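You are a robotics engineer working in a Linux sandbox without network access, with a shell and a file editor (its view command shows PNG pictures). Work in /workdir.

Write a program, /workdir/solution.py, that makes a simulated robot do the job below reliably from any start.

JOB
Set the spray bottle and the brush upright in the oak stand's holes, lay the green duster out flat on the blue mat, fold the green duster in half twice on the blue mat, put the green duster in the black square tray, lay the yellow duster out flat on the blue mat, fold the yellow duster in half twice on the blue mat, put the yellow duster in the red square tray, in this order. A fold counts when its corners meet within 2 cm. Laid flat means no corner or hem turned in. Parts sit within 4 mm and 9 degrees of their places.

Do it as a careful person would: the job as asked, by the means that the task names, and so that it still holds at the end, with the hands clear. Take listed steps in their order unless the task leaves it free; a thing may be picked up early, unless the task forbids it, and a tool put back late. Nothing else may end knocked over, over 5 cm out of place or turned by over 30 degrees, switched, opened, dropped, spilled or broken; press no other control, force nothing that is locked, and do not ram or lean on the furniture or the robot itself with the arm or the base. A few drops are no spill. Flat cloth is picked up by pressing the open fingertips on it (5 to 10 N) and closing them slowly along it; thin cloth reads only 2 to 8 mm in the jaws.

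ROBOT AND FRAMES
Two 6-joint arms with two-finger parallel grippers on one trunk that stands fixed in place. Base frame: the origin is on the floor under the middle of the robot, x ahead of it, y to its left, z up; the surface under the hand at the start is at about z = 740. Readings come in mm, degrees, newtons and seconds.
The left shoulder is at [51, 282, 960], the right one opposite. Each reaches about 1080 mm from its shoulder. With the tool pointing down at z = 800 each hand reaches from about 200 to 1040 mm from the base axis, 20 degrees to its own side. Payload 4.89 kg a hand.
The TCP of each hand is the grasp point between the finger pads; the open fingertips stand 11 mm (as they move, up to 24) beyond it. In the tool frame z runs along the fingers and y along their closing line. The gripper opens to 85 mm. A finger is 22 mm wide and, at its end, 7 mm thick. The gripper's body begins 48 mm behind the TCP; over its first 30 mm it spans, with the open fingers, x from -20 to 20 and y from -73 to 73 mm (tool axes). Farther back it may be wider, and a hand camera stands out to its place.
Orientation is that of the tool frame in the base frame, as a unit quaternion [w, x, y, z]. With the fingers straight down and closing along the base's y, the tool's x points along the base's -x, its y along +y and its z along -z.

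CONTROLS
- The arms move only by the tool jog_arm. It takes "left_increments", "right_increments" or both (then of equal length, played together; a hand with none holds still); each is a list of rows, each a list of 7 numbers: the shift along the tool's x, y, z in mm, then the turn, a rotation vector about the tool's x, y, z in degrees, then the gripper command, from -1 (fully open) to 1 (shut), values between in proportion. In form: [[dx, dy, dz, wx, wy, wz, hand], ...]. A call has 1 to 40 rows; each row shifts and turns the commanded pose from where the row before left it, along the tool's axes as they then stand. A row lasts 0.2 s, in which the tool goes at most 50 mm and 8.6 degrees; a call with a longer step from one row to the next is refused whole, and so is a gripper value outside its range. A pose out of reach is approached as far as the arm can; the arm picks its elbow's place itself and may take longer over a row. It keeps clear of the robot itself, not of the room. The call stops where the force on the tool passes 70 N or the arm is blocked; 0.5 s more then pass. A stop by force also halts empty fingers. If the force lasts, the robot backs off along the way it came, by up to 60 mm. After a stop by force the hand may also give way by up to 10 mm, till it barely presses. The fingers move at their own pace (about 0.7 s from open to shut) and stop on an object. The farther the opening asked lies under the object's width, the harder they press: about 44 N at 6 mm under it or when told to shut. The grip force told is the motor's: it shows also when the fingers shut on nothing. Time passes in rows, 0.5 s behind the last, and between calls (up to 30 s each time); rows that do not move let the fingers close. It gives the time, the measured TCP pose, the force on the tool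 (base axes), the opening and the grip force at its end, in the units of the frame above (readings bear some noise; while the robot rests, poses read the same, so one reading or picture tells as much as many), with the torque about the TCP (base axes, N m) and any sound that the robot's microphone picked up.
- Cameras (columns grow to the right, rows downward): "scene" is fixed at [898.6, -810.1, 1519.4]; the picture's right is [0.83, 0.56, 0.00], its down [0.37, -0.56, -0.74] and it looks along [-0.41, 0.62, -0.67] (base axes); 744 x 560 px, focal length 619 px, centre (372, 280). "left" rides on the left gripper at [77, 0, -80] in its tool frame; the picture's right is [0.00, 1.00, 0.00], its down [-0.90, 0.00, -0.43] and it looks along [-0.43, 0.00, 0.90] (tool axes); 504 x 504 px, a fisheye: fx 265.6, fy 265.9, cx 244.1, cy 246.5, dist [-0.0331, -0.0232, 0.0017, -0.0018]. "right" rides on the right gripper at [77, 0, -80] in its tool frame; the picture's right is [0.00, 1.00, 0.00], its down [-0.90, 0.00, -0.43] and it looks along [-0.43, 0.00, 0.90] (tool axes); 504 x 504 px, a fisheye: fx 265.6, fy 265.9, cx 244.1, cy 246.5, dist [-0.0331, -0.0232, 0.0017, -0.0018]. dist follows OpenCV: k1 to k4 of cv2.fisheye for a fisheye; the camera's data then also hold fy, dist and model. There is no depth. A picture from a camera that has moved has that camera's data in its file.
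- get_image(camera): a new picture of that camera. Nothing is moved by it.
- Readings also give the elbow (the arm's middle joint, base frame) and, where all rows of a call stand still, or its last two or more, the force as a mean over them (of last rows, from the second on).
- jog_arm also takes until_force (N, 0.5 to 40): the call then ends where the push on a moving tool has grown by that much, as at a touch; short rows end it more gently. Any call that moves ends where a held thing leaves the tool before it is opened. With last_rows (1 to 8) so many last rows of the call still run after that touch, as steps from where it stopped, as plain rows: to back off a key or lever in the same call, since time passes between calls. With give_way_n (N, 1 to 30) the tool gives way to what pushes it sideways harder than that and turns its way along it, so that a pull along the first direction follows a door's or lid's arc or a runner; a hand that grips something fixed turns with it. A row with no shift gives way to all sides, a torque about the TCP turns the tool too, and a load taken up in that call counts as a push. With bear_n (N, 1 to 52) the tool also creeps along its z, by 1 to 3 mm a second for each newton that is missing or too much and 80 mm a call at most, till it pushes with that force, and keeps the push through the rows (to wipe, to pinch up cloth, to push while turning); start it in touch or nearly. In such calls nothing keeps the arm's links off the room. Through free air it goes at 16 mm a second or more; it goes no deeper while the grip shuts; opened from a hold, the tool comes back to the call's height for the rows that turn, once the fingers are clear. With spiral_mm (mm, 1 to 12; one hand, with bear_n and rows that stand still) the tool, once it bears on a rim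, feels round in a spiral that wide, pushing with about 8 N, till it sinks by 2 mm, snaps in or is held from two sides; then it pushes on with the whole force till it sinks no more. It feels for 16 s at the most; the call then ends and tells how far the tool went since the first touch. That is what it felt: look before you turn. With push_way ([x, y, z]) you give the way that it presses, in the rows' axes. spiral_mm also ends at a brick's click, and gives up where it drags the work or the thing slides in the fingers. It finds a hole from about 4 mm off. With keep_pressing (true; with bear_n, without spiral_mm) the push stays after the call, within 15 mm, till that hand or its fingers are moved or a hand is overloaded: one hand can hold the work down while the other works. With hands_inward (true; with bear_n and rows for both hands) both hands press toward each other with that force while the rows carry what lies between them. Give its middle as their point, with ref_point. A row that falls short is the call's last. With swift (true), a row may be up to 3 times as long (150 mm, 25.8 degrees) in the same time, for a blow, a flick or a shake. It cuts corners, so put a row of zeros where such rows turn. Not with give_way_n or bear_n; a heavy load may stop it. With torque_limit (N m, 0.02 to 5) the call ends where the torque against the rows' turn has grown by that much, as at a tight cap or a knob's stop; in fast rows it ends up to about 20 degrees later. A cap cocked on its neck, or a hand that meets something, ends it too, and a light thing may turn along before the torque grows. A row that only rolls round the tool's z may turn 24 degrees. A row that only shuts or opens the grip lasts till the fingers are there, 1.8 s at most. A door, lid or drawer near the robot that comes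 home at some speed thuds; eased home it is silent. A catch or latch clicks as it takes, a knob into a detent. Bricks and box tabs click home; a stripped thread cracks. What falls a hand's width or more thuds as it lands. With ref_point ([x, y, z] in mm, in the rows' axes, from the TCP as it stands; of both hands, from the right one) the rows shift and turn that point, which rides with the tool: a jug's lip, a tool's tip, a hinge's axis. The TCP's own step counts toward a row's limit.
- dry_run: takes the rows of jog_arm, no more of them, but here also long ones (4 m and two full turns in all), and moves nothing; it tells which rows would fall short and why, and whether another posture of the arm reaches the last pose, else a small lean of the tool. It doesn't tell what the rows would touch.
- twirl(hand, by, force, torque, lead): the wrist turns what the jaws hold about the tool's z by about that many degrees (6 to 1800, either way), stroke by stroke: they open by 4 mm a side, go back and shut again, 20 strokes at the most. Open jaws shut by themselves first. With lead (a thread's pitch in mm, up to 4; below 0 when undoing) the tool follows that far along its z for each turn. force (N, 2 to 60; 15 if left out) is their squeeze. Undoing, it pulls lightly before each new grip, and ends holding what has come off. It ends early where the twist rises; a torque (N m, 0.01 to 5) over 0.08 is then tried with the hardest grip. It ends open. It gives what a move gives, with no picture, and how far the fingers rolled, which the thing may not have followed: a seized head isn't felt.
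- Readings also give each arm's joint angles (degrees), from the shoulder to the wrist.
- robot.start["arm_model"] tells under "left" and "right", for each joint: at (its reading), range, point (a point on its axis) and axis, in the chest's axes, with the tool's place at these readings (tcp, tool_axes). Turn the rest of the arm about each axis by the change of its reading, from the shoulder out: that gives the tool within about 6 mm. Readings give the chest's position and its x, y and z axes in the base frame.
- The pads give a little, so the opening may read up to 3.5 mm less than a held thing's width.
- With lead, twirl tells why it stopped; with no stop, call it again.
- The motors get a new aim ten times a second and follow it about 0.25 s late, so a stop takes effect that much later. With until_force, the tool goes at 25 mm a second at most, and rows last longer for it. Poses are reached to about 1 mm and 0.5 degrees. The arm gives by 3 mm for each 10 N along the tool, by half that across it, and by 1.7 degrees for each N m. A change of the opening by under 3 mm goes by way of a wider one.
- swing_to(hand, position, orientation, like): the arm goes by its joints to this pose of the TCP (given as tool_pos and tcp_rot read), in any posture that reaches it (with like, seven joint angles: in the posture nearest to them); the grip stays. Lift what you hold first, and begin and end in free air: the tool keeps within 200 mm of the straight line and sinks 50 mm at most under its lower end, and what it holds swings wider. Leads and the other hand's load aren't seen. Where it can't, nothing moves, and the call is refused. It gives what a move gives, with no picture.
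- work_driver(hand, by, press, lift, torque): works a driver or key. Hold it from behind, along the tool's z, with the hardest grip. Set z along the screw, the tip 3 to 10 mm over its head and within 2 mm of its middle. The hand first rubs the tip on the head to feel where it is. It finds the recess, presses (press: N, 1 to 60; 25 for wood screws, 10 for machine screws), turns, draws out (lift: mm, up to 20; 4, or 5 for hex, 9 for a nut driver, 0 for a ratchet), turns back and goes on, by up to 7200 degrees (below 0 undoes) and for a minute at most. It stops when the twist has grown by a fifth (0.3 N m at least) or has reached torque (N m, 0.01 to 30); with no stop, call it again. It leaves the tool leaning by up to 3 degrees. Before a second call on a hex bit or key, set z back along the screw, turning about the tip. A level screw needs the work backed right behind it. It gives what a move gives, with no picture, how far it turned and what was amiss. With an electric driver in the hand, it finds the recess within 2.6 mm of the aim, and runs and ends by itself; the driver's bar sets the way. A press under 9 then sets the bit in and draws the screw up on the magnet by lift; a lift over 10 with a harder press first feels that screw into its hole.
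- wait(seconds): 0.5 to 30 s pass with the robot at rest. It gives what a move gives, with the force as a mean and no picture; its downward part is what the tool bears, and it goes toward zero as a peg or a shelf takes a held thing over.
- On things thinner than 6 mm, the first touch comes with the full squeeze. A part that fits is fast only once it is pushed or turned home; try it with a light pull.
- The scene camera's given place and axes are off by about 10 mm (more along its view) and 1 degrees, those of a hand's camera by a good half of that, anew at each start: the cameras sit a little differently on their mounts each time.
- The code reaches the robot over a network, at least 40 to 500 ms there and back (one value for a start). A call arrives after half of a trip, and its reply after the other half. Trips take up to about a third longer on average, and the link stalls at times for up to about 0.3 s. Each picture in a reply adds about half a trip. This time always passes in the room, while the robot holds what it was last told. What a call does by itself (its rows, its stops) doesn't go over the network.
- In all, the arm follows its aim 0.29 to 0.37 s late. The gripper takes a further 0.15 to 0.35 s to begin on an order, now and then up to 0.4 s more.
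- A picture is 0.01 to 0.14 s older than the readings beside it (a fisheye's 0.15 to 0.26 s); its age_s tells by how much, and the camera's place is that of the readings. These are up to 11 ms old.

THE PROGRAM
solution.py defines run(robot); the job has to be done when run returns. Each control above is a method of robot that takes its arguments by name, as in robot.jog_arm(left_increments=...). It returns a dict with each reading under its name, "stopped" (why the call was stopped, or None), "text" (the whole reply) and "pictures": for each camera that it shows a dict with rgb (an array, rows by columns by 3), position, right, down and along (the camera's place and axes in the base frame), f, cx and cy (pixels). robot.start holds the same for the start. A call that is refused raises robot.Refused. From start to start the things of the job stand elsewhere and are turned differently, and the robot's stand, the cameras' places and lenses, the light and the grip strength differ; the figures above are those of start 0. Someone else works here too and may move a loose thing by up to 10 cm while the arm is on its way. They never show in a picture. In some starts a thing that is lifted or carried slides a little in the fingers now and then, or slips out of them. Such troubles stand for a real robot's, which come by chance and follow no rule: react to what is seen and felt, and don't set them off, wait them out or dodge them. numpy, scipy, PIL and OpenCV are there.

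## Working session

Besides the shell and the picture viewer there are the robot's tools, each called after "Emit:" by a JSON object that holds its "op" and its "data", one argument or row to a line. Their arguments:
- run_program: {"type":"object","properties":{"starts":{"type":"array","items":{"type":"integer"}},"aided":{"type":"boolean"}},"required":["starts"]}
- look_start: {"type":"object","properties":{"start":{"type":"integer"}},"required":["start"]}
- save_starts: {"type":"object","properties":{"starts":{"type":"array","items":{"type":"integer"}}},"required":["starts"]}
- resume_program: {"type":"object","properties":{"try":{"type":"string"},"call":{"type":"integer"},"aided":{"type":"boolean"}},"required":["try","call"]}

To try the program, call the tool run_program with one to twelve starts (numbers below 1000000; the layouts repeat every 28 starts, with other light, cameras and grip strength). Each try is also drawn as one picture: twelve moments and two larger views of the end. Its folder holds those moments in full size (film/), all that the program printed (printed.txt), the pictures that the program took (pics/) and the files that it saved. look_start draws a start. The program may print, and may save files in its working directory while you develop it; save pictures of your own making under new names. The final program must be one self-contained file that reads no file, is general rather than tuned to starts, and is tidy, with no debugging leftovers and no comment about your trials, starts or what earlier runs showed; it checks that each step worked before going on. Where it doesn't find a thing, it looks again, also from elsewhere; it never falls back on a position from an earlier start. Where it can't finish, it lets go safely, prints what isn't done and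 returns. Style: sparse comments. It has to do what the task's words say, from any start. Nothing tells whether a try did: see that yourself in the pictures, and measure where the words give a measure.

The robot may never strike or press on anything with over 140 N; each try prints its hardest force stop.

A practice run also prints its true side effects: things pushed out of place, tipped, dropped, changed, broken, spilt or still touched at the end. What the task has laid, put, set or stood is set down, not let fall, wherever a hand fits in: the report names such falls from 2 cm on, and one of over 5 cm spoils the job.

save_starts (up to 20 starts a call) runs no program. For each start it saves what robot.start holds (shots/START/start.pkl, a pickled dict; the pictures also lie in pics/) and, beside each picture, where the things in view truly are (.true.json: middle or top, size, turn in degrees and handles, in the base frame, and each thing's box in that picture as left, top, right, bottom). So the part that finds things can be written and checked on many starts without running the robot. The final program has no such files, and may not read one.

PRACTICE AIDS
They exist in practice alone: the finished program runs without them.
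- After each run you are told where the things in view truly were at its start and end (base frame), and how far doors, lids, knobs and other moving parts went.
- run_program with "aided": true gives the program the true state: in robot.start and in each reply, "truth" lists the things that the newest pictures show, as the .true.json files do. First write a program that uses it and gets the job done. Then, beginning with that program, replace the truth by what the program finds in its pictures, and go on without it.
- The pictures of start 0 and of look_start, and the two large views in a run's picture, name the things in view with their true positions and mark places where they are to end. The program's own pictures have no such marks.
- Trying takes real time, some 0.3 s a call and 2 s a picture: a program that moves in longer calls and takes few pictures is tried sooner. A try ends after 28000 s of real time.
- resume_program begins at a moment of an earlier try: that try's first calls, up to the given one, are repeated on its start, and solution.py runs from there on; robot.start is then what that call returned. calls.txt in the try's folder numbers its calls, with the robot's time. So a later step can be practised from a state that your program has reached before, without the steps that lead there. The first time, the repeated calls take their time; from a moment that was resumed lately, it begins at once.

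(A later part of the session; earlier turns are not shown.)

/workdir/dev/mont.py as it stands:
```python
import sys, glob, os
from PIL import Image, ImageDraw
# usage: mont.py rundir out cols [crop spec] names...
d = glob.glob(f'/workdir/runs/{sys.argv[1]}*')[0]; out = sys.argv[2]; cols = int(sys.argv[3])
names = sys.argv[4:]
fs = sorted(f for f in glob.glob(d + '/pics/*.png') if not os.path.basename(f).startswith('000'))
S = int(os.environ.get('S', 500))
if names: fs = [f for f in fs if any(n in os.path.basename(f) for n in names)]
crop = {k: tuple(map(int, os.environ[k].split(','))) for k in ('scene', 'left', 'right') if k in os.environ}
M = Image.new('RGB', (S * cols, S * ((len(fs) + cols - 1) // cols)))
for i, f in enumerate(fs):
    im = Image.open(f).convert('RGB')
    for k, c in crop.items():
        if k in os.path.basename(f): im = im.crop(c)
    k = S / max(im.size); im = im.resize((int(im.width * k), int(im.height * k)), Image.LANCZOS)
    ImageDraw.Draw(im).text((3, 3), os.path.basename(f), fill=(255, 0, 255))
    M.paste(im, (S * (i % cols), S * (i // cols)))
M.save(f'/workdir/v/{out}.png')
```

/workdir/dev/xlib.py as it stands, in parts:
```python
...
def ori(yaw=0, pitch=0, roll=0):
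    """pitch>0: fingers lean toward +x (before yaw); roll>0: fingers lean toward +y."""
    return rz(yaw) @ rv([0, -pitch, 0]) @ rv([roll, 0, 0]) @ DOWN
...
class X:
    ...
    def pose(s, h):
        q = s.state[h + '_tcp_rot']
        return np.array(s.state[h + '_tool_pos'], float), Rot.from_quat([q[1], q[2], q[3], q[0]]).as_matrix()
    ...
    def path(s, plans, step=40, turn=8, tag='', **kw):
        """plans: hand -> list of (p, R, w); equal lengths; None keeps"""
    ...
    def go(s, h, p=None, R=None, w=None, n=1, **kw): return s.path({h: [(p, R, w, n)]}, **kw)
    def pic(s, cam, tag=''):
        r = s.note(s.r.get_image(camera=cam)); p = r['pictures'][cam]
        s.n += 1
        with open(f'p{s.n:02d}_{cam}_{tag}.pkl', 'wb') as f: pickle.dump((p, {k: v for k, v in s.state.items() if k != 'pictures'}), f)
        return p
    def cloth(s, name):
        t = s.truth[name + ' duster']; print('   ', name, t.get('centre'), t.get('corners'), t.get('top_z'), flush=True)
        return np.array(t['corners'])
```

View /workdir/v/m.png

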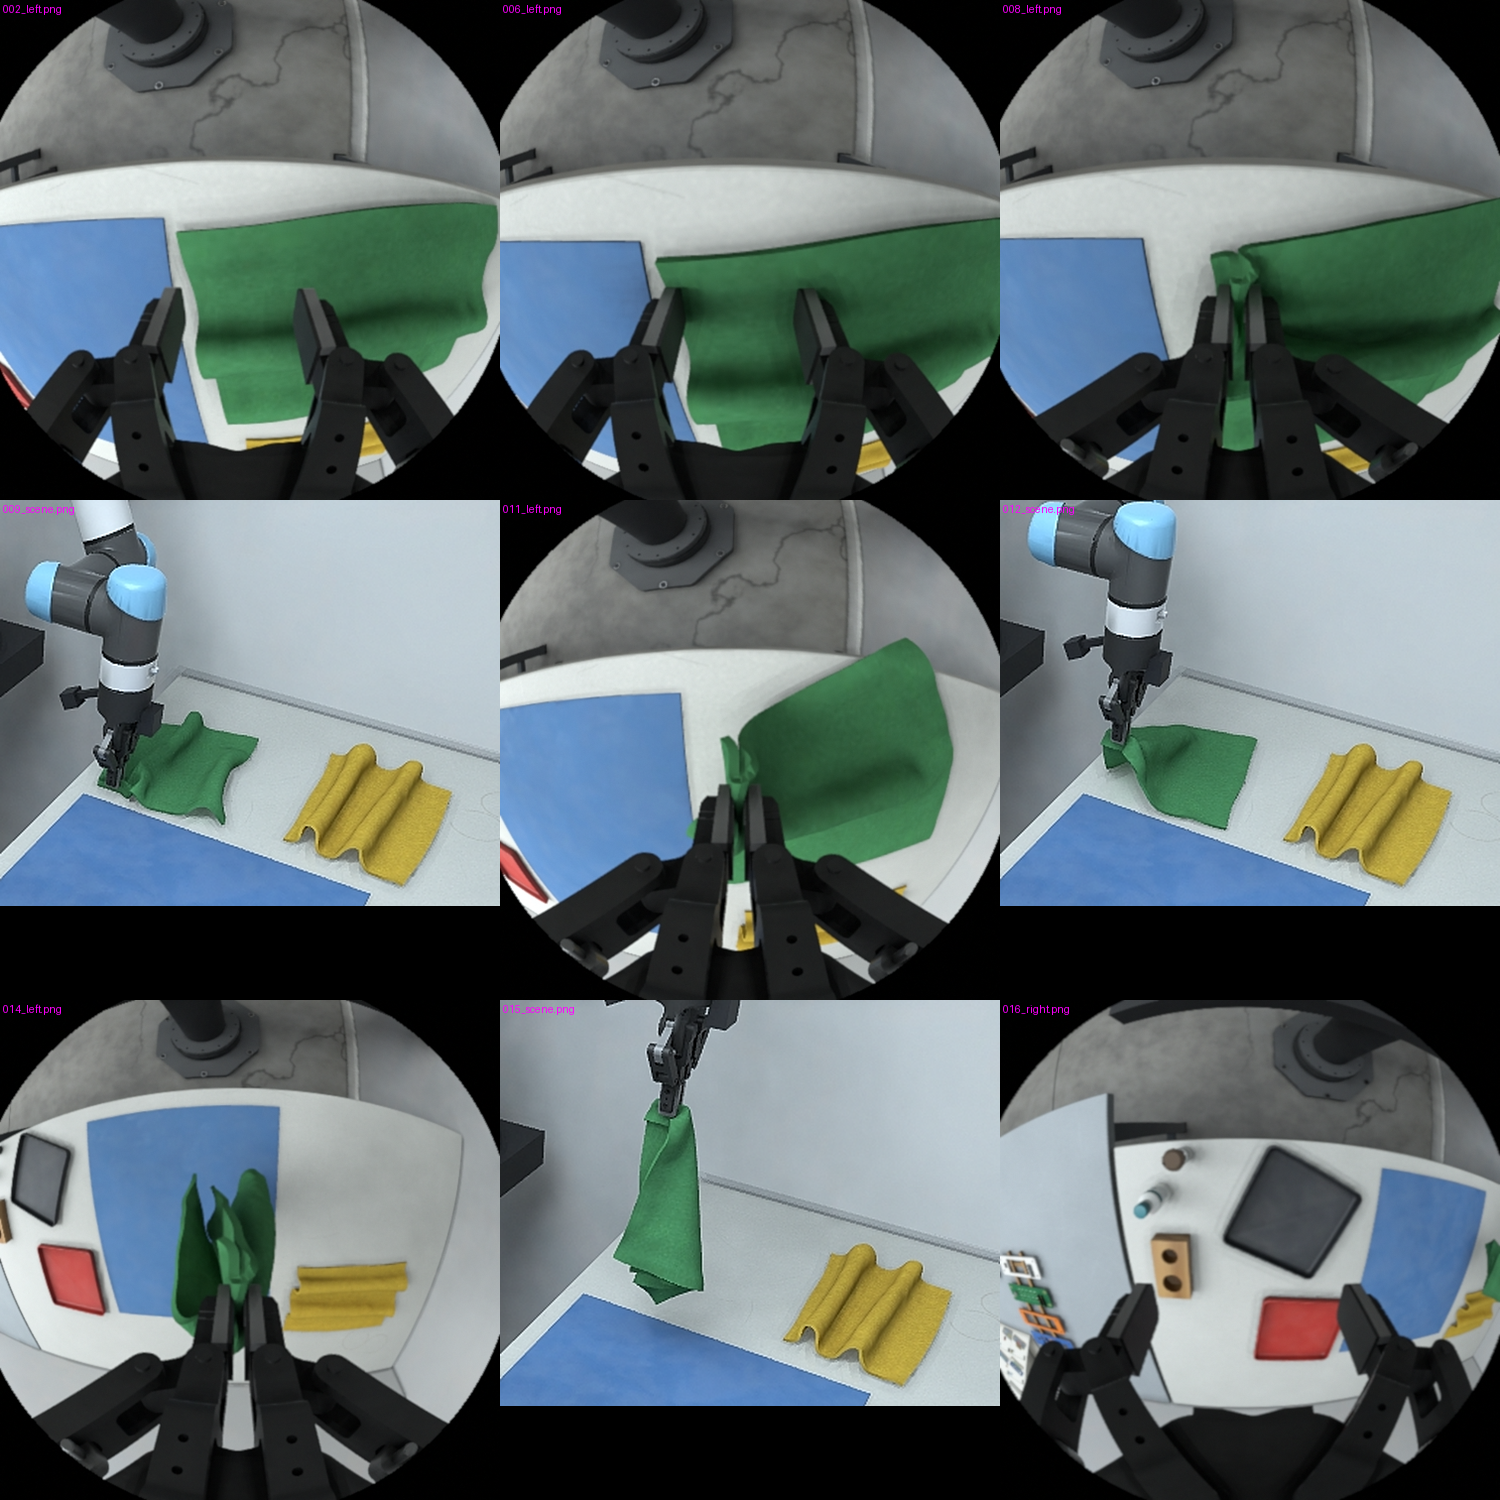

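```bash
cd /workdir/dev; cat >> xlib.py <<'EOF'
def tip(w): return float(np.interp(w, [0, 20, 35, 50, 70, 85], [24, 23.7, 22.5, 20.3, 16, 11]))
def unit(v): v = np.asarray(v, float); return v / np.linalg.norm(v)
def ang(v): return float(np.degrees(np.arctan2(v[1], v[0])))
def wrap(a, m=360): return (a + m / 2) % m - m / 2
def P3(xy, z): return np.array([xy[0], xy[1], z], float)
def pinch(x, G, zs=746, force=7, n=10, high=45, to=0):
    """G: hand -> (xy, R, w)"""
    x.path({h: [(P3(p, zs + high) - R[:, 2] * tip(w), R, w)] for h, (p, R, w) in G.items()}, tag='above')
    x.path({h: [(P3(p, zs + 4) - R[:, 2] * tip(w), R, w)] for h, (p, R, w) in G.items()}, step=20, tag='near')
    x.path({h: [(None, None, None, 5)] for h in G}, bear_n=force, tag='bear')
    x.path({h: [(None, None, to, n), (None, None, to, 3)] for h in G}, bear_n=force, tag='close')
def unpinch(x, G, force=5, n=10):
    x.path({h: [(None, None, None, 5)] for h in G}, bear_n=force, tag='bear')
    x.path({h: [(None, None, w, n)] for h, w in G.items()}, bear_n=force, tag='open')
def rel(x, hs, d, **kw):
    return x.path({h: [(x.pose(h)[0] + d, None, None)] for h in hs}, **kw)
EOF
cat > e2.py <<'EOF'
def run(robot):
    x = X(robot)
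    c = x.cloth('green')[:, :2]
    u = unit(c[2] - c[3])
    a = (c[0] + c[3]) / 2 + u * 25
    x.go('right', [450, -350, 1050], ori(0))
    pinch(x, {'left': (a, ori(wrap(ang(u), 180) if False else ang(u)), 70)})
    x.pic('scene'); x.cloth('green')
    rel(x, ['left'], [0, 0, 20], step=10)
    x.pic('scene'); x.cloth('green')
    p, R = x.pose('left')
    goal = np.array([635, 45 - 100, p[2]])
    x.go('left', (p + goal) / 2, ori(90), step=20)
    x.pic('scene'); x.cloth('green')
    x.go('left', goal, ori(90), step=20)
    x.pic('scene'); x.cloth('green')
    rel(x, ['left'], [0, 0, -14], step=10)
    unpinch(x, {'left': 80})
    rel(x, ['left'], [0, 0, 100])
    x.pic('scene'); x.cloth('green')
    # yellow: near edge, edge scoop
    c = x.cloth('yellow')[:, :2]
    u = unit(c[2] - c[3]); v = np.array([u[1], -u[0]])
    a = (c[2] + c[3]) / 2 + v * 12
    x.go('left', [700, 300, 900], ori(90))
    pinch(x, {'left': (a, ori(ang(u)), 40)}, high=60)
    x.pic('left'); x.pic('scene'); x.cloth('yellow')
    rel(x, ['left'], [0, 0, 30], step=10)
    x.pic('left'); x.pic('scene'); x.cloth('yellow')
    rel(x, ['left'], [-220, 0, 0], step=20)
    x.pic('left'); x.pic('scene'); x.cloth('yellow')
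    rel(x, ['left'], [0, 0, -26], step=10)
    x.go('left', w=40, n=5)
    rel(x, ['left'], [0, 0, 100])
    x.pic('left'); x.pic('scene'); x.cloth('yellow')
EOF
cat xlib.py e2.py > ../solution.py
```

```text
(no output)
```

Emit:
{"op": "run_program", "data": {
  "starts": [0],
  "aided": true
}}

```text
start 0: the program ran to its end; ended at 55 s after 35 calls; force stops 0; side effects: none; picture: runs/004_start0/film.png
truly, at the start (base frame, mm): oak stand middle [600.0, -470.0, 756.0], turned 178.0 degrees; spray bottle middle [474.0, -480.0, 790.0], turned -56.0 degrees; dusting brush middle [416.0, -438.0, 780.0], turned -108.0 degrees; green duster middle [512.0, 360.0, 751.0]; blue mat top [635.0, 45.0, 742.0], turned -90.0 degrees; duster tray black top [513.0, -275.0, 744.0], turned -26.0 degrees; yellow duster middle [791.0, 385.0, 753.0]; duster tray red top [757.0, -238.0, 744.0], turned -95.0 degrees; square tray middle [513.0, -275.0, 750.0], turned -26.0 degrees; spacer frame middle [620.0, -905.0, 754.0], turned -90.0 degrees
truly, at the end (base frame, mm): oak stand middle [600.0, -470.0, 756.0], turned 178.0 degrees; spray bottle middle [474.0, -480.0, 790.0], turned -56.0 degrees; dusting brush middle [416.0, -438.0, 780.0], turned -108.0 degrees; green duster middle [617.0, 37.0, 750.0]; blue mat top [635.0, 45.0, 742.0], turned -90.0 degrees; duster tray black top [513.0, -275.0, 744.0], turned -26.0 degrees; yellow duster middle [593.0, 391.0, 744.0]; duster tray red top [757.0, -238.0, 744.0], turned -95.0 degrees; square tray middle [513.0, -275.0, 750.0], turned -26.0 degrees; square tray middle [757.0, -238.0, 750.0], turned -95.0 degrees
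67.8] F[0.8, 0.6, 7.2] w6.6 g12.6  
    green [514.0, 353.0, 749.0] [[611.0, 235.0, 743.0], [595.0, 490.0, 743.0], [393.0, 451.0, 742.0], [467.0, 212.0, 745.0]] 787.0
: t=20.8 | l [527.4, 261.8, 784.3] F[-0.2, -0.1, 0.1] w6.6 g11.1  
    green [515.0, 351.0, 752.0] [[618.0, 232.0, 743.0], [595.0, 490.0, 743.0], [393.0, 449.0, 742.0], [470.0, 207.0, 745.0]] 804.0
: t=23.5 | l [582.4, 103.0, 784.6] F[-0.5, 0.0, -0.4] w6.6 g11.3  
    green [566.0, 195.0, 752.0] [[674.0, 86.0, 745.0], [613.0, 338.0, 743.0], [449.0, 291.0, 743.0], [521.0, 52.0, 745.0]] 804.0
: t=26.1 | l [633.8, -53.4, 784.3] F[-0.1, 0.3, -0.4] w6.6 g10.9  
    green [616.0, 39.0, 753.0] [[726.0, -69.0, 745.0], [659.0, 183.0, 745.0], [497.0, 132.0, 745.0], [573.0, -106.0, 745.0]] 804.0
: t=27.4 | l [633.8, -53.3, 771.5] F[-0.3, 0.5, 1.1] w6.6 g11.1  
bear: t=29.1 | l [634.0, -53.3, 769.9] F[-0.5, 0.5, 4.2] w6.6 g11.5  
open: t=31.9 | l [633.7, -53.6, 760.5] F[0.8, -0.8, 0.7] w79.8 g0.1  
: t=33.2 | l [634.8, -53.5, 859.8] F[-0.4, 0.3, 0.1] w79.8 g0.1  
    green [617.0, 37.0, 750.0] [[755.0, -56.0, 745.0], [657.0, 180.0, 745.0], [500.0, 137.0, 745.0], [537.0, -105.0, 745.0]] 777.0
    yellow [791.0, 385.0, 753.0] [[875.0, 251.0, 744.0], [883.0, 507.0, 744.0], [703.0, 517.0, 744.0], [712.0, 264.0, 743.0]] 778.0
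: t=36.0 | l [698.4, 299.2, 900.9] F[0.3, 1.0, 0.0] w79.8 g0.1  
above: t=37.4 | l [717.6, 393.5, 829.1] F[0.3, 0.6, 0.0] w40.0 g0.1  
near: t=38.7 | l [721.2, 389.7, 771.8] F[0.0, 0.3, 0.1] w40.0 g0.0  
bear: t=40.4 | l [721.4, 390.2, 765.7] F[-0.9, 0.4, 8.9] w40.2 g1.1  
close: t=44.6 | l [721.5, 390.3, 767.1] F[-1.1, 0.0, 9.5] w3.9 g27.9  
    yellow [786.0, 386.0, 750.0] [[883.0, 507.0, 744.0], [694.0, 514.0, 750.0], [667.0, 278.0, 747.0], [875.0, 251.0, 744.0]] 777.0
: t=46.1 | l [720.8, 391.1, 794.2] F[-0.3, -0.6, 0.6] w3.9 g27.1  
    yellow [783.0, 386.0, 752.0] [[883.0, 507.0, 744.0], [670.0, 497.0, 751.0], [658.0, 292.0, 746.0], [875.0, 251.0, 744.0]] 779.0
: t=49.3 | l [501.1, 390.5, 792.7] F[0.2, -0.3, 0.1] w3.9 g27.9  
    yellow [593.0, 390.0, 747.0] [[718.0, 511.0, 744.0], [465.0, 504.0, 750.0], [461.0, 278.0, 746.0], [713.0, 261.0, 744.0]] 778.0
: t=50.8 | l [500.2, 390.5, 768.9] F[-0.1, -0.3, 1.8] w3.9 g27.4  
: t=53.7 | l [500.3, 390.6, 767.8] F[0.0, 0.1, -0.2] w40.1 g0.1  
: t=55.1 | l [498.9, 389.8, 867.6] F[-0.7, 0.0, -0.4] w40.1 g0.1  
    yellow [593.0, 391.0, 744.0] [[713.0, 261.0, 744.0], [718.0, 511.0, 744.0], [466.0, 513.0, 751.0], [463.0, 269.0, 747.0]] 754.0
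```

```bash
cd /workdir/dev; r=$(ls ../runs | tail -1); S=400 scene=380,100,744,400 python3 mont.py $r m 5
```

```text
(no output)
```

View /workdir/v/m.png

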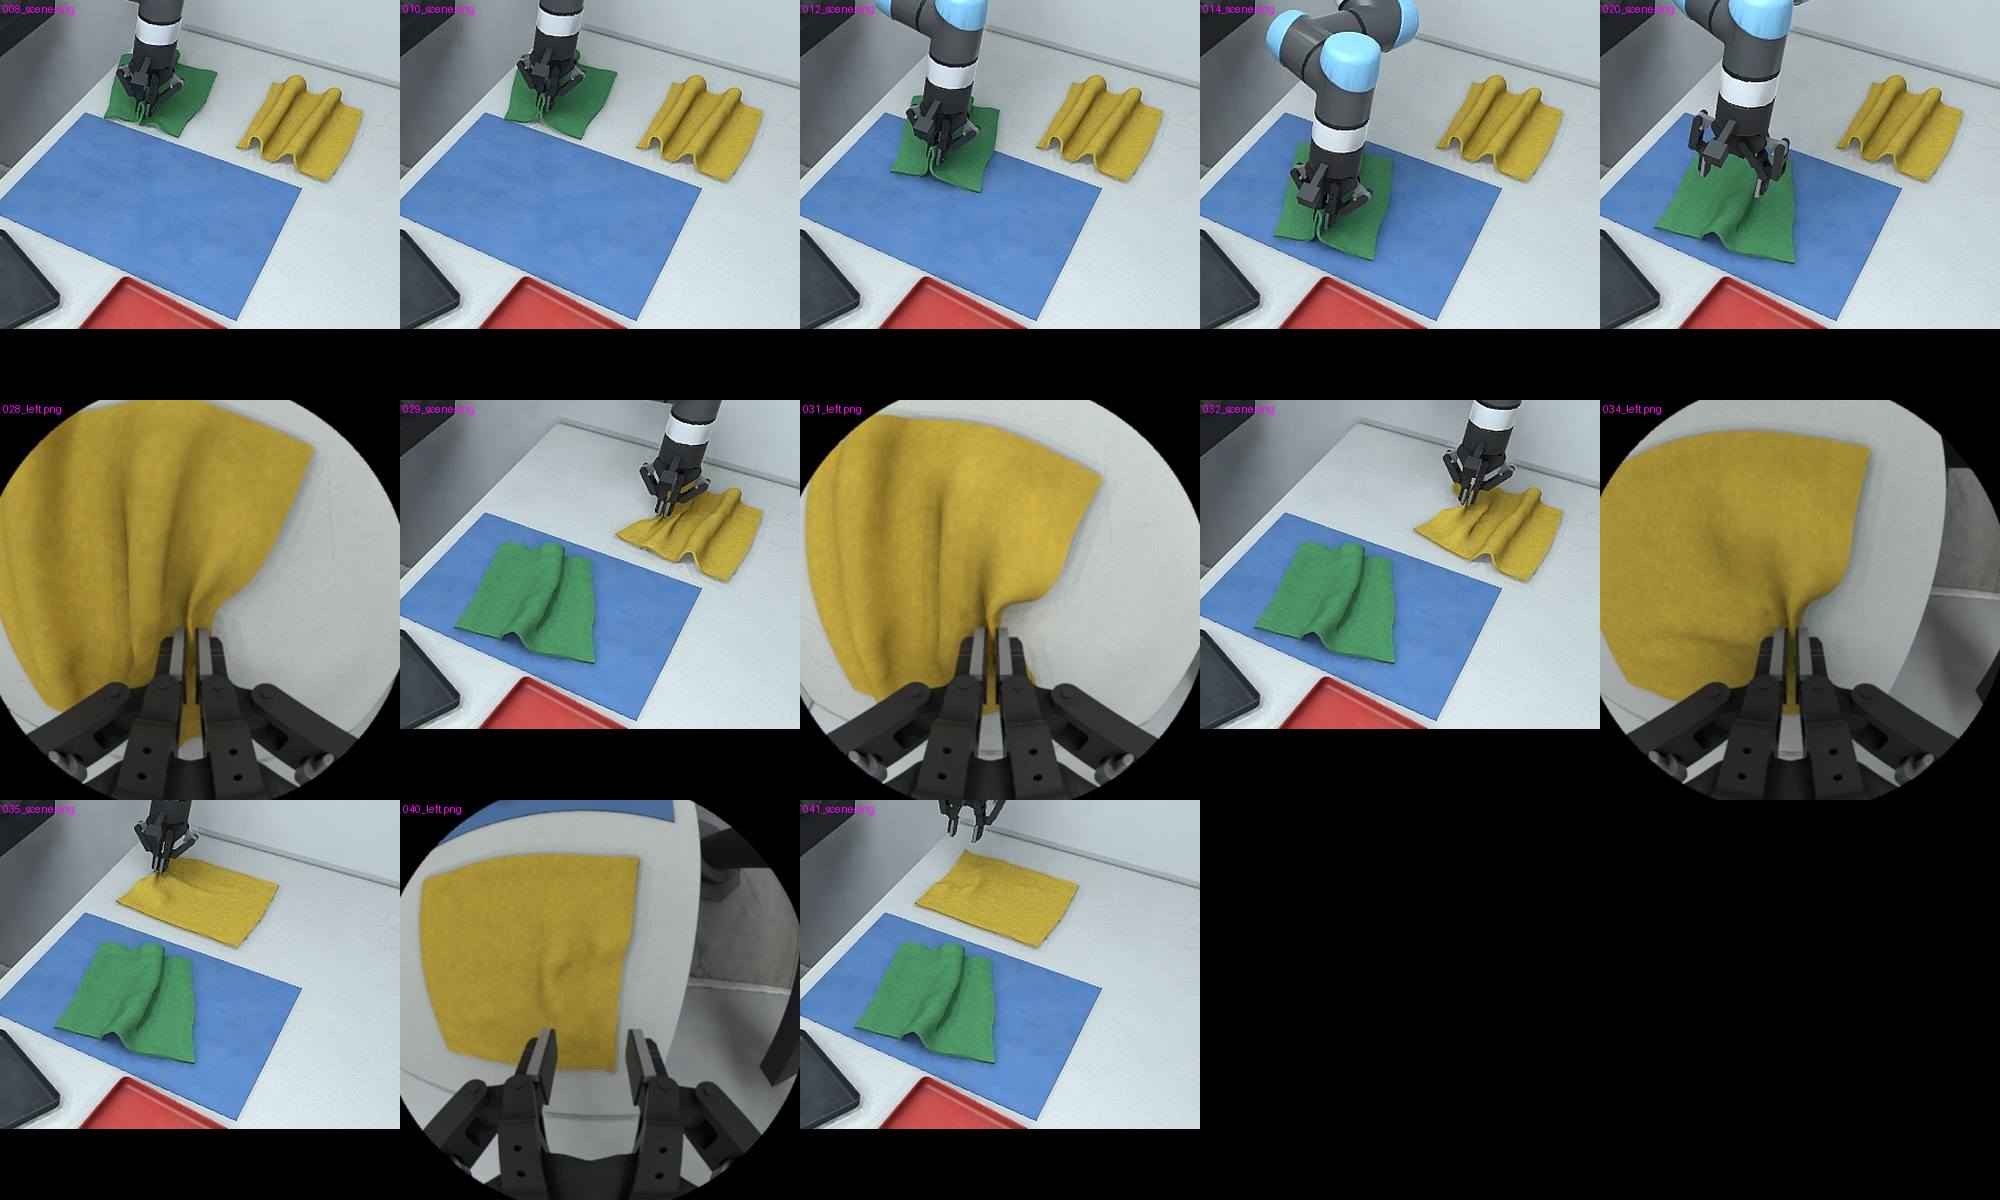

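```bash
cd /workdir/runs/004_start0; head -12 printed.txt; cat calls.txt | head -40
```

```text
    green [512.0, 360.0, 751.0] [[629.0, 251.0, 743.0], [593.0, 498.0, 743.0], [402.0, 473.0, 743.0], [433.0, 222.0, 743.0]] 777.0
: t=2.2 | r [450.6, -349.6, 1048.3] F[-0.2, 0.6, 0.1] w85.2 g0.2  
above: t=6.2 | l [528.4, 260.4, 805.8] F[-0.6, -0.1, -0.4] w70.5 g0.0  
near: t=7.3 | l [528.0, 261.8, 766.1] F[0.2, 0.6, 1.2] w70.5 g0.1  
bear: t=9.1 | l [528.4, 261.4, 759.3] F[-1.9, 0.4, 6.5] w71.0 g2.0  
close: t=19.6 | l [528.8, 261.2, 767.8] F[0.8, 0.6, 7.2] w6.6 g12.6  
    green [514.0, 353.0, 749.0] [[611.0, 235.0, 743.0], [595.0, 490.0, 743.0], [393.0, 451.0, 742.0], [467.0, 212.0, 745.0]] 787.0
: t=20.8 | l [527.4, 261.8, 784.3] F[-0.2, -0.1, 0.1] w6.6 g11.1  
    green [515.0, 351.0, 752.0] [[618.0, 232.0, 743.0], [595.0, 490.0, 743.0], [393.0, 449.0, 742.0], [470.0, 207.0, 745.0]] 804.0
: t=23.5 | l [582.4, 103.0, 784.6] F[-0.5, 0.0, -0.4] w6.6 g11.3  
    green [566.0, 195.0, 752.0] [[674.0, 86.0, 745.0], [613.0, 338.0, 743.0], [449.0, 291.0, 743.0], [521.0, 52.0, 745.0]] 804.0
: t=26.1 | l [633.8, -53.4, 784.3] F[-0.1, 0.3, -0.4] w6.6 g10.9  
1 2.2 s jog_arm
2 6.2 s jog_arm
3 7.3 s jog_arm
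4 9.1 s jog_arm
5 19.6 s jog_arm
6 19.6 s get_image
7 20.8 s jog_arm
8 20.9 s get_image
9 23.5 s jog_arm
10 23.5 s get_image
11 26.1 s jog_arm
12 26.2 s get_image
13 27.4 s jog_arm
14 29.1 s jog_arm
15 31.9 s jog_arm
16 33.2 s jog_arm
17 33.2 s get_image
18 36.0 s jog_arm
19 37.4 s jog_arm
20 38.7 s jog_arm
21 40.4 s jog_arm
22 44.6 s jog_arm
23 44.7 s get_image
24 44.8 s get_image
25 46.1 s jog_arm
26 46.2 s get_image
27 46.3 s get_image
28 49.3 s jog_arm
29 49.3 s get_image
30 49.4 s get_image
31 50.8 s jog_arm
32 53.7 s jog_arm
33 55.1 s jog_arm
34 55.1 s get_image
35 55.2 s get_image
```

```bash
cd /workdir/dev; cat >> xlib.py <<'EOF'
def yaw_for(h, d):
    """yaw so that the jaws close along d, camera on the arm's outer or near side"""
    a = ang(d) - 90
    pref = -45 if h == 'left' else 45
    return pref + wrap(a - pref, 180)
def scoop(x, G, w=40, s=32, zs=746, force=7, n=6, high=45):
    """G: hand -> (edge point, inward direction); inner finger stays put s inside the edge"""
    O = {h: ori(yaw_for(h, d)) for h, (p, d) in G.items()}
    c = {h: p + d * (s - w / 2) for h, (p, d) in G.items()}
    x.path({h: [(P3(c[h], zs + high + tip(w)), O[h], w), (P3(c[h], zs + 4 + tip(w)), O[h], w, 4)] for h in G}, tag='near')
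    x.path({h: [(None, None, None, 4)] for h in G}, bear_n=force, tag='bear')
    x.path({h: [(P3(p + d * (s - 2), x.pose(h)[0][2]), O[h], 0, n), (None, None, 0, 3)] for h, (p, d) in G.items()}, bear_n=force, tag='close')
def order(c):
    """near-right, far-right, far-left, near-left"""
    m = c.mean(0); return np.array([c[np.argmax((c - m)[:, :2] @ d)] for d in ([-1, -1], [1, -1], [1, 1], [-1, 1])])
EOF
cat > e3.py <<'EOF'
def run(robot):
    x = X(robot)
    x.pic('scene')
    c = order(x.cloth('green'))[:, :2]
    u = unit(c[3] - c[0]); v = np.array([u[1], -u[0]])
    x.path({'left': [(P3(c[3], 900), ori(0), 40), (None, ori(-90), 40)], 'right': [([450, -300, 950], ori(45), 40), (P3(c[0], 900), ori(90), 40)]})
    scoop(x, {'left': (c[3] - u * 20, v), 'right': (c[0] + u * 20, v)})
    x.pic('scene'); x.pic('left'); x.cloth('green')
    L = np.linalg.norm(x.pose('left')[0] - x.pose('right')[0])
    rel(x, ['left', 'right'], [0, 0, 40], step=10)
    x.path({'left': [([520, 45 + L / 2, 810], ori(-90), 0), ([490, 45 + L / 2, 790], ori(-90), 0), ([470, 45 + L / 2, 771], ori(-90), 0)],
            'right': [([520, 45 - L / 2, 810], ori(90), 0), ([490, 45 - L / 2, 790], ori(90), 0), ([470, 45 - L / 2, 771], ori(90), 0)]}, step=15)
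    x.pic('scene'); x.cloth('green')
    x.path({h: [(x.pose(h)[0] + [-18, 0, 2], None, 40, 4)] for h in ('left', 'right')})
    rel(x, ['left', 'right'], [0, 0, 60])
    x.pic('scene'); x.pic('left')
    c = order(x.cloth('green'))[:, :2]
    u = unit(c[3] - c[0]); v = np.array([u[1], -u[0]])
    scoop(x, {'left': (c[3] - u * 20, v), 'right': (c[0] + u * 20, v)})
    x.pic('scene'); x.cloth('green')
    ends = {'left': c[2] - u * 20 - v * 30, 'right': c[1] + u * 20 - v * 30}
    def arc(h, ts):
        a = st[h]; b = P3(ends[h], 776)
        return [(a + (b - a) * (1 - np.cos(np.pi * t)) / 2 + [0, 0, 80 * np.sin(np.pi * t)], None, 0) for t in ts]
    st = {h: x.pose(h)[0] for h in ends}
    x.path({h: arc(h, np.linspace(0, .5, 9)[1:]) for h in ends})
    x.pic('scene'); x.cloth('green')
    x.path({h: arc(h, np.linspace(.5, 1, 9)[1:]) for h in ends})
    x.pic('scene'); x.pic('left'); x.cloth('green')
    x.path({h: [(None, None, 40, 4)] for h in ends})
    x.pic('scene'); x.pic('left'); x.cloth('green')
    rel(x, ['left', 'right'], [0, 0, 60], step=15)
    x.pic('scene'); x.pic('left'); x.pic('right'); x.cloth('green')
EOF
cat xlib.py e3.py > ../solution.py
```

```text
(no output)
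```

Emit:
{"op": "resume_program", "data": {
  "try": "004_start0",
  "call": 17,
  "aided": true
}}

```text
start 0: the program ran to its end; ended at 68 s after 30 calls; force stops 0; side effects: none; picture: runs/005_start0/film.png
truly, at the start (base frame, mm): oak stand middle [600.0, -470.0, 756.0], turned 178.0 degrees; spray bottle middle [474.0, -480.0, 790.0], turned -56.0 degrees; dusting brush middle [416.0, -438.0, 780.0], turned -108.0 degrees; green duster middle [512.0, 360.0, 751.0]; blue mat top [635.0, 45.0, 742.0], turned -90.0 degrees; duster tray black top [513.0, -275.0, 744.0], turned -26.0 degrees; yellow duster middle [791.0, 385.0, 753.0]; duster tray red top [757.0, -238.0, 744.0], turned -95.0 degrees; square tray middle [513.0, -275.0, 750.0], turned -26.0 degrees; spacer frame middle [620.0, -905.0, 754.0], turned -90.0 degrees
truly, at the end (base frame, mm): oak stand middle [600.0, -470.0, 756.0], turned 178.0 degrees; spray bottle middle [474.0, -480.0, 790.0], turned -56.0 degrees; dusting brush middle [416.0, -438.0, 780.0], turned -108.0 degrees; green duster middle [629.0, 52.0, 749.0]; blue mat top [635.0, 45.0, 742.0], turned -90.0 degrees; duster tray black top [513.0, -275.0, 744.0], turned -26.0 degrees; yellow duster middle [791.0, 385.0, 753.0]; duster tray red top [757.0, -238.0, 744.0], turned -95.0 degrees; square tray middle [757.0, -238.0, 750.0], turned -95.0 degrees; square tray middle [513.0, -275.0, 750.0], turned -26.0 degrees
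=45.9 | l [495.4, 106.8, 769.1] F[-1.7, -0.4, 5.7] w4.3 g43.7 | r [565.7, -88.8, 769.0] F[-1.1, -1.1, 7.9] w4.5 g26.9  
    green [612.0, 35.0, 749.0] [[752.0, -67.0, 745.0], [697.0, 183.0, 745.0], [488.0, 125.0, 746.0], [571.0, -109.0, 746.0]] 775.0
: t=47.6 | l [494.6, 107.1, 805.8] F[-0.8, 0.2, 0.4] w4.3 g43.5 | r [564.8, -89.3, 805.7] F[0.0, 0.1, -0.8] w4.5 g27.0  
: t=50.1 | l [469.2, 148.9, 771.9] F[0.3, 0.0, 0.2] w4.3 g44.0 | r [472.0, -58.3, 770.6] F[0.7, 0.7, 1.0] w4.5 g27.0  
    green [576.0, 49.0, 746.0] [[702.0, -83.0, 745.0], [698.0, 180.0, 745.0], [469.0, 170.0, 759.0], [470.0, -79.0, 747.0]] 759.0
: t=51.8 | l [452.1, 149.2, 773.4] F[0.4, 0.7, 0.3] w39.7 g0.0 | r [453.2, -58.6, 773.8] F[0.4, -0.1, 0.0] w40.0 g0.0  
: t=52.9 | l [451.9, 150.1, 832.6] F[0.2, 0.6, 0.0] w39.7 g0.1 | r [451.9, -58.4, 833.8] F[0.8, 0.0, -1.1] w40.0 g0.1  
    green [575.0, 49.0, 745.0] [[703.0, -82.0, 745.0], [697.0, 180.0, 745.0], [444.0, 170.0, 745.0], [450.0, -82.0, 745.0]] 749.0
near: t=54.8 | l [457.2, 148.7, 772.9] F[0.2, 0.4, 0.0] w39.7 g0.0 | r [462.3, -61.7, 772.2] F[-0.7, -0.4, -0.1] w40.0 g0.0  
bear: t=56.4 | l [457.7, 148.7, 767.1] F[0.2, 0.8, 7.2] w40.4 g1.7 | r [462.8, -61.4, 767.1] F[0.2, -0.9, 7.3] w40.3 g1.3  
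close: t=58.9 | l [474.0, 150.3, 769.3] F[-0.8, 0.0, 5.7] w4.2 g43.6 | r [479.0, -61.0, 769.5] F[-1.2, -0.5, 6.3] w6.6 g10.1  
    green [575.0, 49.0, 746.0] [[700.0, -82.0, 745.0], [694.0, 180.0, 745.0], [472.0, 171.0, 746.0], [477.0, -81.0, 746.0]] 759.0
: t=61.4 | l [572.0, 154.6, 850.3] F[0.3, -1.0, -0.7] w4.2 g43.7 | r [576.8, -62.3, 850.2] F[0.4, 0.2, -0.1] w5.7 g6.0  
    green [603.0, 50.0, 768.0] [[700.0, -82.0, 745.0], [695.0, 180.0, 745.0], [547.0, 179.0, 756.0], [553.0, -77.0, 757.0]] 838.0
: t=63.8 | l [667.5, 158.7, 775.1] F[1.1, -2.8, 0.9] w4.2 g43.9 | r [672.0, -61.5, 776.4] F[-0.7, 2.4, 1.4] w5.7 g5.8  
    green [639.0, 51.0, 750.0] [[703.0, -78.0, 746.0], [690.0, 180.0, 745.0], [574.0, 179.0, 758.0], [590.0, -80.0, 752.0]] 765.0
: t=66.3 | l [667.1, 159.7, 774.9] F[0.1, 0.1, 0.1] w40.1 g0.1 | r [671.3, -62.1, 775.3] F[0.0, -0.6, -0.7] w40.0 g0.1  
    green [629.0, 52.0, 750.0] [[689.0, -79.0, 745.0], [674.0, 182.0, 764.0], [557.0, 176.0, 758.0], [578.0, -78.0, 751.0]] 778.0
: t=68.1 | l [665.9, 158.9, 833.9] F[0.0, 0.9, -0.8] w40.1 g0.0 | r [672.1, -61.5, 835.3] F[0.3, 0.5, 0.3] w40.0 g0.1  
    green [629.0, 52.0, 749.0] [[703.0, -77.0, 756.0], [678.0, 182.0, 760.0], [557.0, 176.0, 757.0], [578.0, -78.0, 750.0]] 764.0
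```

```bash
cd /workdir/dev; r=$(ls ../runs | tail -1); cat ../runs/$r/printed.txt | head -20; S=400 scene=350,130,680,400 python3 mont.py $r m 5
```

```text
    green [611.0, 35.0, 748.0] [[752.0, -67.0, 745.0], [697.0, 183.0, 745.0], [461.0, 116.0, 745.0], [545.0, -118.0, 745.0]] 776.0
: t=39.7 | l [460.3, 116.3, 900.3] F[0.0, 0.1, -0.5] w40.5 g0.1 | r [544.8, -117.9, 900.6] F[0.2, 0.7, 1.2] w40.1 g0.1  
near: t=41.8 | l [478.5, 101.2, 771.1] F[0.4, -1.0, 0.2] w40.5 g0.1 | r [550.5, -95.1, 771.2] F[-0.3, 0.3, -0.1] w40.1 g0.1  
bear: t=43.4 | l [479.5, 101.4, 766.9] F[0.6, 1.1, 7.3] w40.7 g1.4 | r [551.4, -94.7, 766.8] F[-0.4, -0.6, 7.5] w40.4 g1.4  
close: t=45.9 | l [495.4, 106.8, 769.1] F[-1.7, -0.4, 5.7] w4.3 g43.7 | r [565.7, -88.8, 769.0] F[-1.1, -1.1, 7.9] w4.5 g26.9  
    green [612.0, 35.0, 749.0] [[752.0, -67.0, 745.0], [697.0, 183.0, 745.0], [488.0, 125.0, 746.0], [571.0, -109.0, 746.0]] 775.0
: t=47.6 | l [494.6, 107.1, 805.8] F[-0.8, 0.2, 0.4] w4.3 g43.5 | r [564.8, -89.3, 805.7] F[0.0, 0.1, -0.8] w4.5 g27.0  
: t=50.1 | l [469.2, 148.9, 771.9] F[0.3, 0.0, 0.2] w4.3 g44.0 | r [472.0, -58.3, 770.6] F[0.7, 0.7, 1.0] w4.5 g27.0  
    green [576.0, 49.0, 746.0] [[702.0, -83.0, 745.0], [698.0, 180.0, 745.0], [469.0, 170.0, 759.0], [470.0, -79.0, 747.0]] 759.0
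: t=51.8 | l [452.1, 149.2, 773.4] F[0.4, 0.7, 0.3] w39.7 g0.0 | r [453.2, -58.6, 773.8] F[0.4, -0.1, 0.0] w40.0 g0.0  
: t=52.9 | l [451.9, 150.1, 832.6] F[0.2, 0.6, 0.0] w39.7 g0.1 | r [451.9, -58.4, 833.8] F[0.8, 0.0, -1.1] w40.0 g0.1  
    green [575.0, 49.0, 745.0] [[703.0, -82.0, 745.0], [697.0, 180.0, 745.0], [444.0, 170.0, 745.0], [450.0, -82.0, 745.0]] 749.0
near: t=54.8 | l [457.2, 148.7, 772.9] F[0.2, 0.4, 0.0] w39.7 g0.0 | r [462.3, -61.7, 772.2] F[-0.7, -0.4, -0.1] w40.0 g0.0  
bear: t=56.4 | l [457.7, 148.7, 767.1] F[0.2, 0.8, 7.2] w40.4 g1.7 | r [462.8, -61.4, 767.1] F[0.2, -0.9, 7.3] w40.3 g1.3  
close: t=58.9 | l [474.0, 150.3, 769.3] F[-0.8, 0.0, 5.7] w4.2 g43.6 | r [479.0, -61.0, 769.5] F[-1.2, -0.5, 6.3] w6.6 g10.1  
    green [575.0, 49.0, 746.0] [[700.0, -82.0, 745.0], [694.0, 180.0, 745.0], [472.0, 171.0, 746.0], [477.0, -81.0, 746.0]] 759.0
: t=61.4 | l [572.0, 154.6, 850.3] F[0.3, -1.0, -0.7] w4.2 g43.7 | r [576.8, -62.3, 850.2] F[0.4, 0.2, -0.1] w5.7 g6.0  
    green [603.0, 50.0, 768.0] [[700.0, -82.0, 745.0], [695.0, 180.0, 745.0], [547.0, 179.0, 756.0], [553.0, -77.0, 757.0]] 838.0
: t=63.8 | l [667.5, 158.7, 775.1] F[1.1, -2.8, 0.9] w4.2 g43.9 | r [672.0, -61.5, 776.4] F[-0.7, 2.4, 1.4] w5.7 g5.8  
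    green [639.0, 51.0, 750.0] [[703.0, -78.0, 746.0], [690.0, 180.0, 745.0], [574.0, 179.0, 758.0], [590.0, -80.0, 752.0]] 765.0
```

View /workdir/v/m.png

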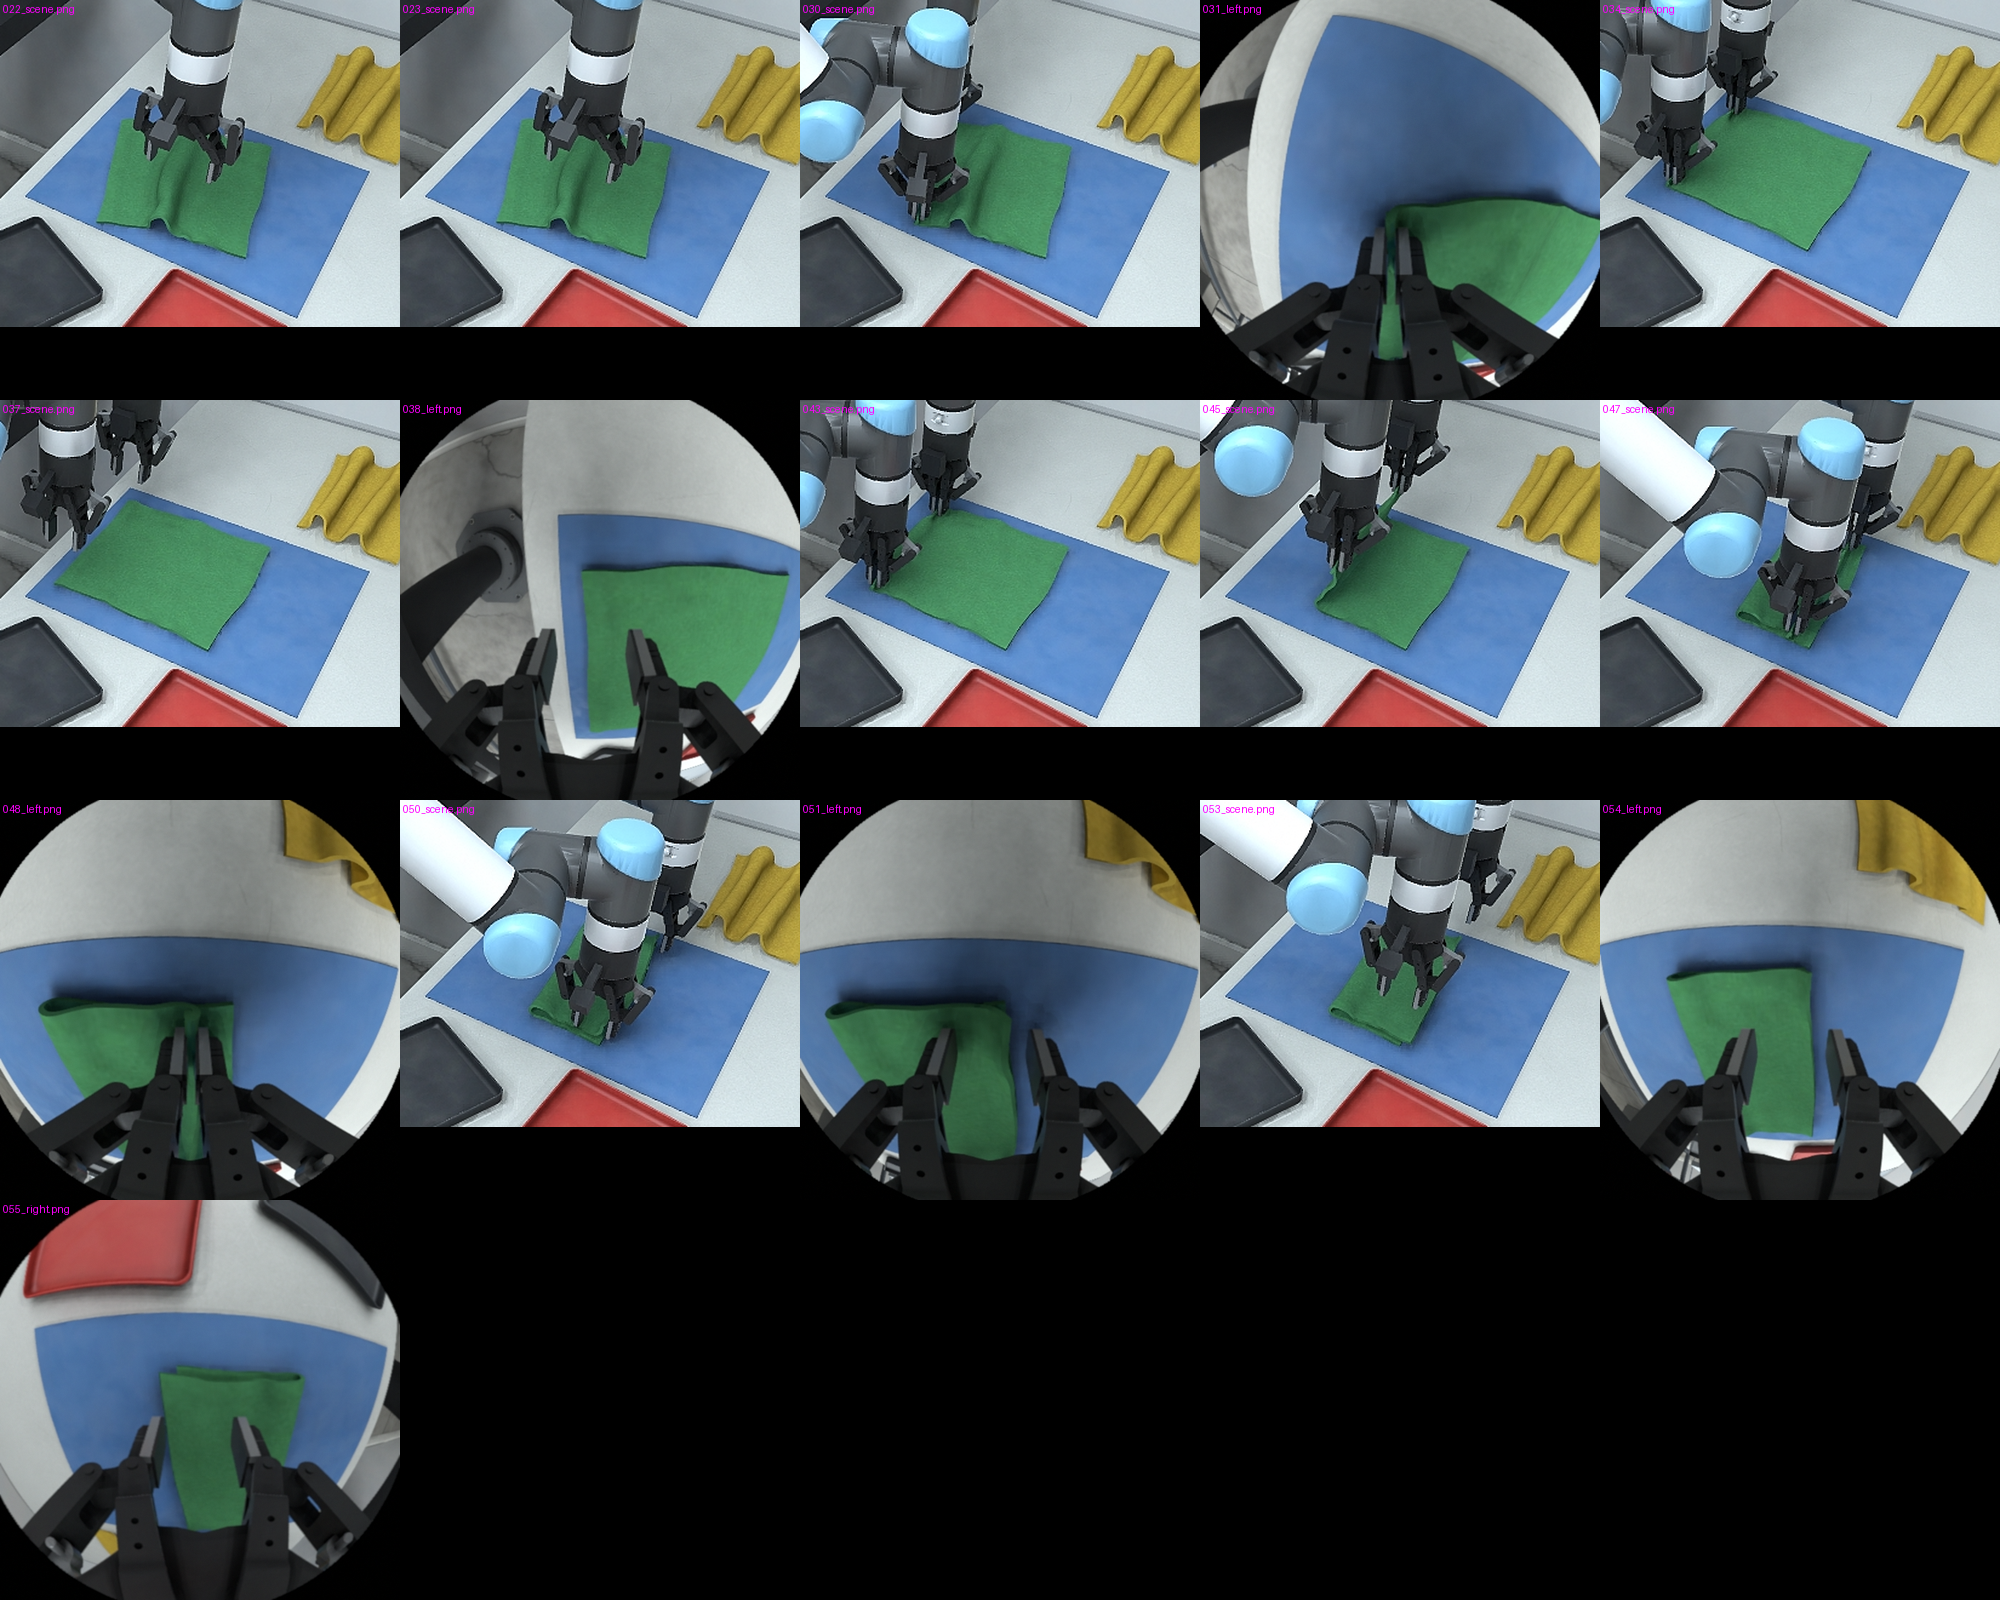

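```bash
cd /workdir/dev; tail -3 ../runs/005_start0/calls.txt; cat > e4.py <<'EOF'
def run(robot):
    x = X(robot)
    x.pic('scene')
    c = order(x.cloth('green'))[:, :2]
    a = (c[2] + c[3]) / 2; b = (c[0] + c[1]) / 2; v = unit(b - a)
    x.path({'left': [(P3(a, 850), ori(0), 50)], 'right': [([700, -230, 900], ori(60), 85)]})
    scoop(x, {'left': (a, v)}, w=50, s=40, zs=752)
    x.pic('scene'); x.pic('left'); x.cloth('green')
    ends = {'left': b - v * 36}
    def arc(h, ts):
        a = st[h]; b = P3(ends[h], 790)
        return [(a + (b - a) * (1 - np.cos(np.pi * t)) / 2 + [0, 0, 75 * np.sin(np.pi * t)], None, 0) for t in ts]
    st = {h: x.pose(h)[0] for h in ends}
    x.path({h: arc(h, np.linspace(0, .25, 5)[1:]) for h in ends})
    x.pic('scene'); x.cloth('green')
    x.path({h: arc(h, np.linspace(.25, .5, 5)[1:]) for h in ends})
    x.pic('scene'); x.cloth('green')
    x.path({h: arc(h, np.linspace(.5, 1, 9)[1:]) for h in ends})
    x.pic('scene'); x.pic('left'); x.pic('right'); x.cloth('green')
    x.path({h: [(x.pose(h)[0] + P3(v * 22, 0), None, 50, 4)] for h in ends})
    x.pic('scene'); x.pic('left'); x.cloth('green')
    rel(x, ['left'], [0, 0, 90], step=15)
    x.pic('scene'); x.pic('left'); x.pic('right'); x.cloth('green')
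EOF
cat xlib.py e4.py > ../solution.py
```

```text
45 68.1 s get_image
46 68.2 s get_image
47 68.3 s get_image
```

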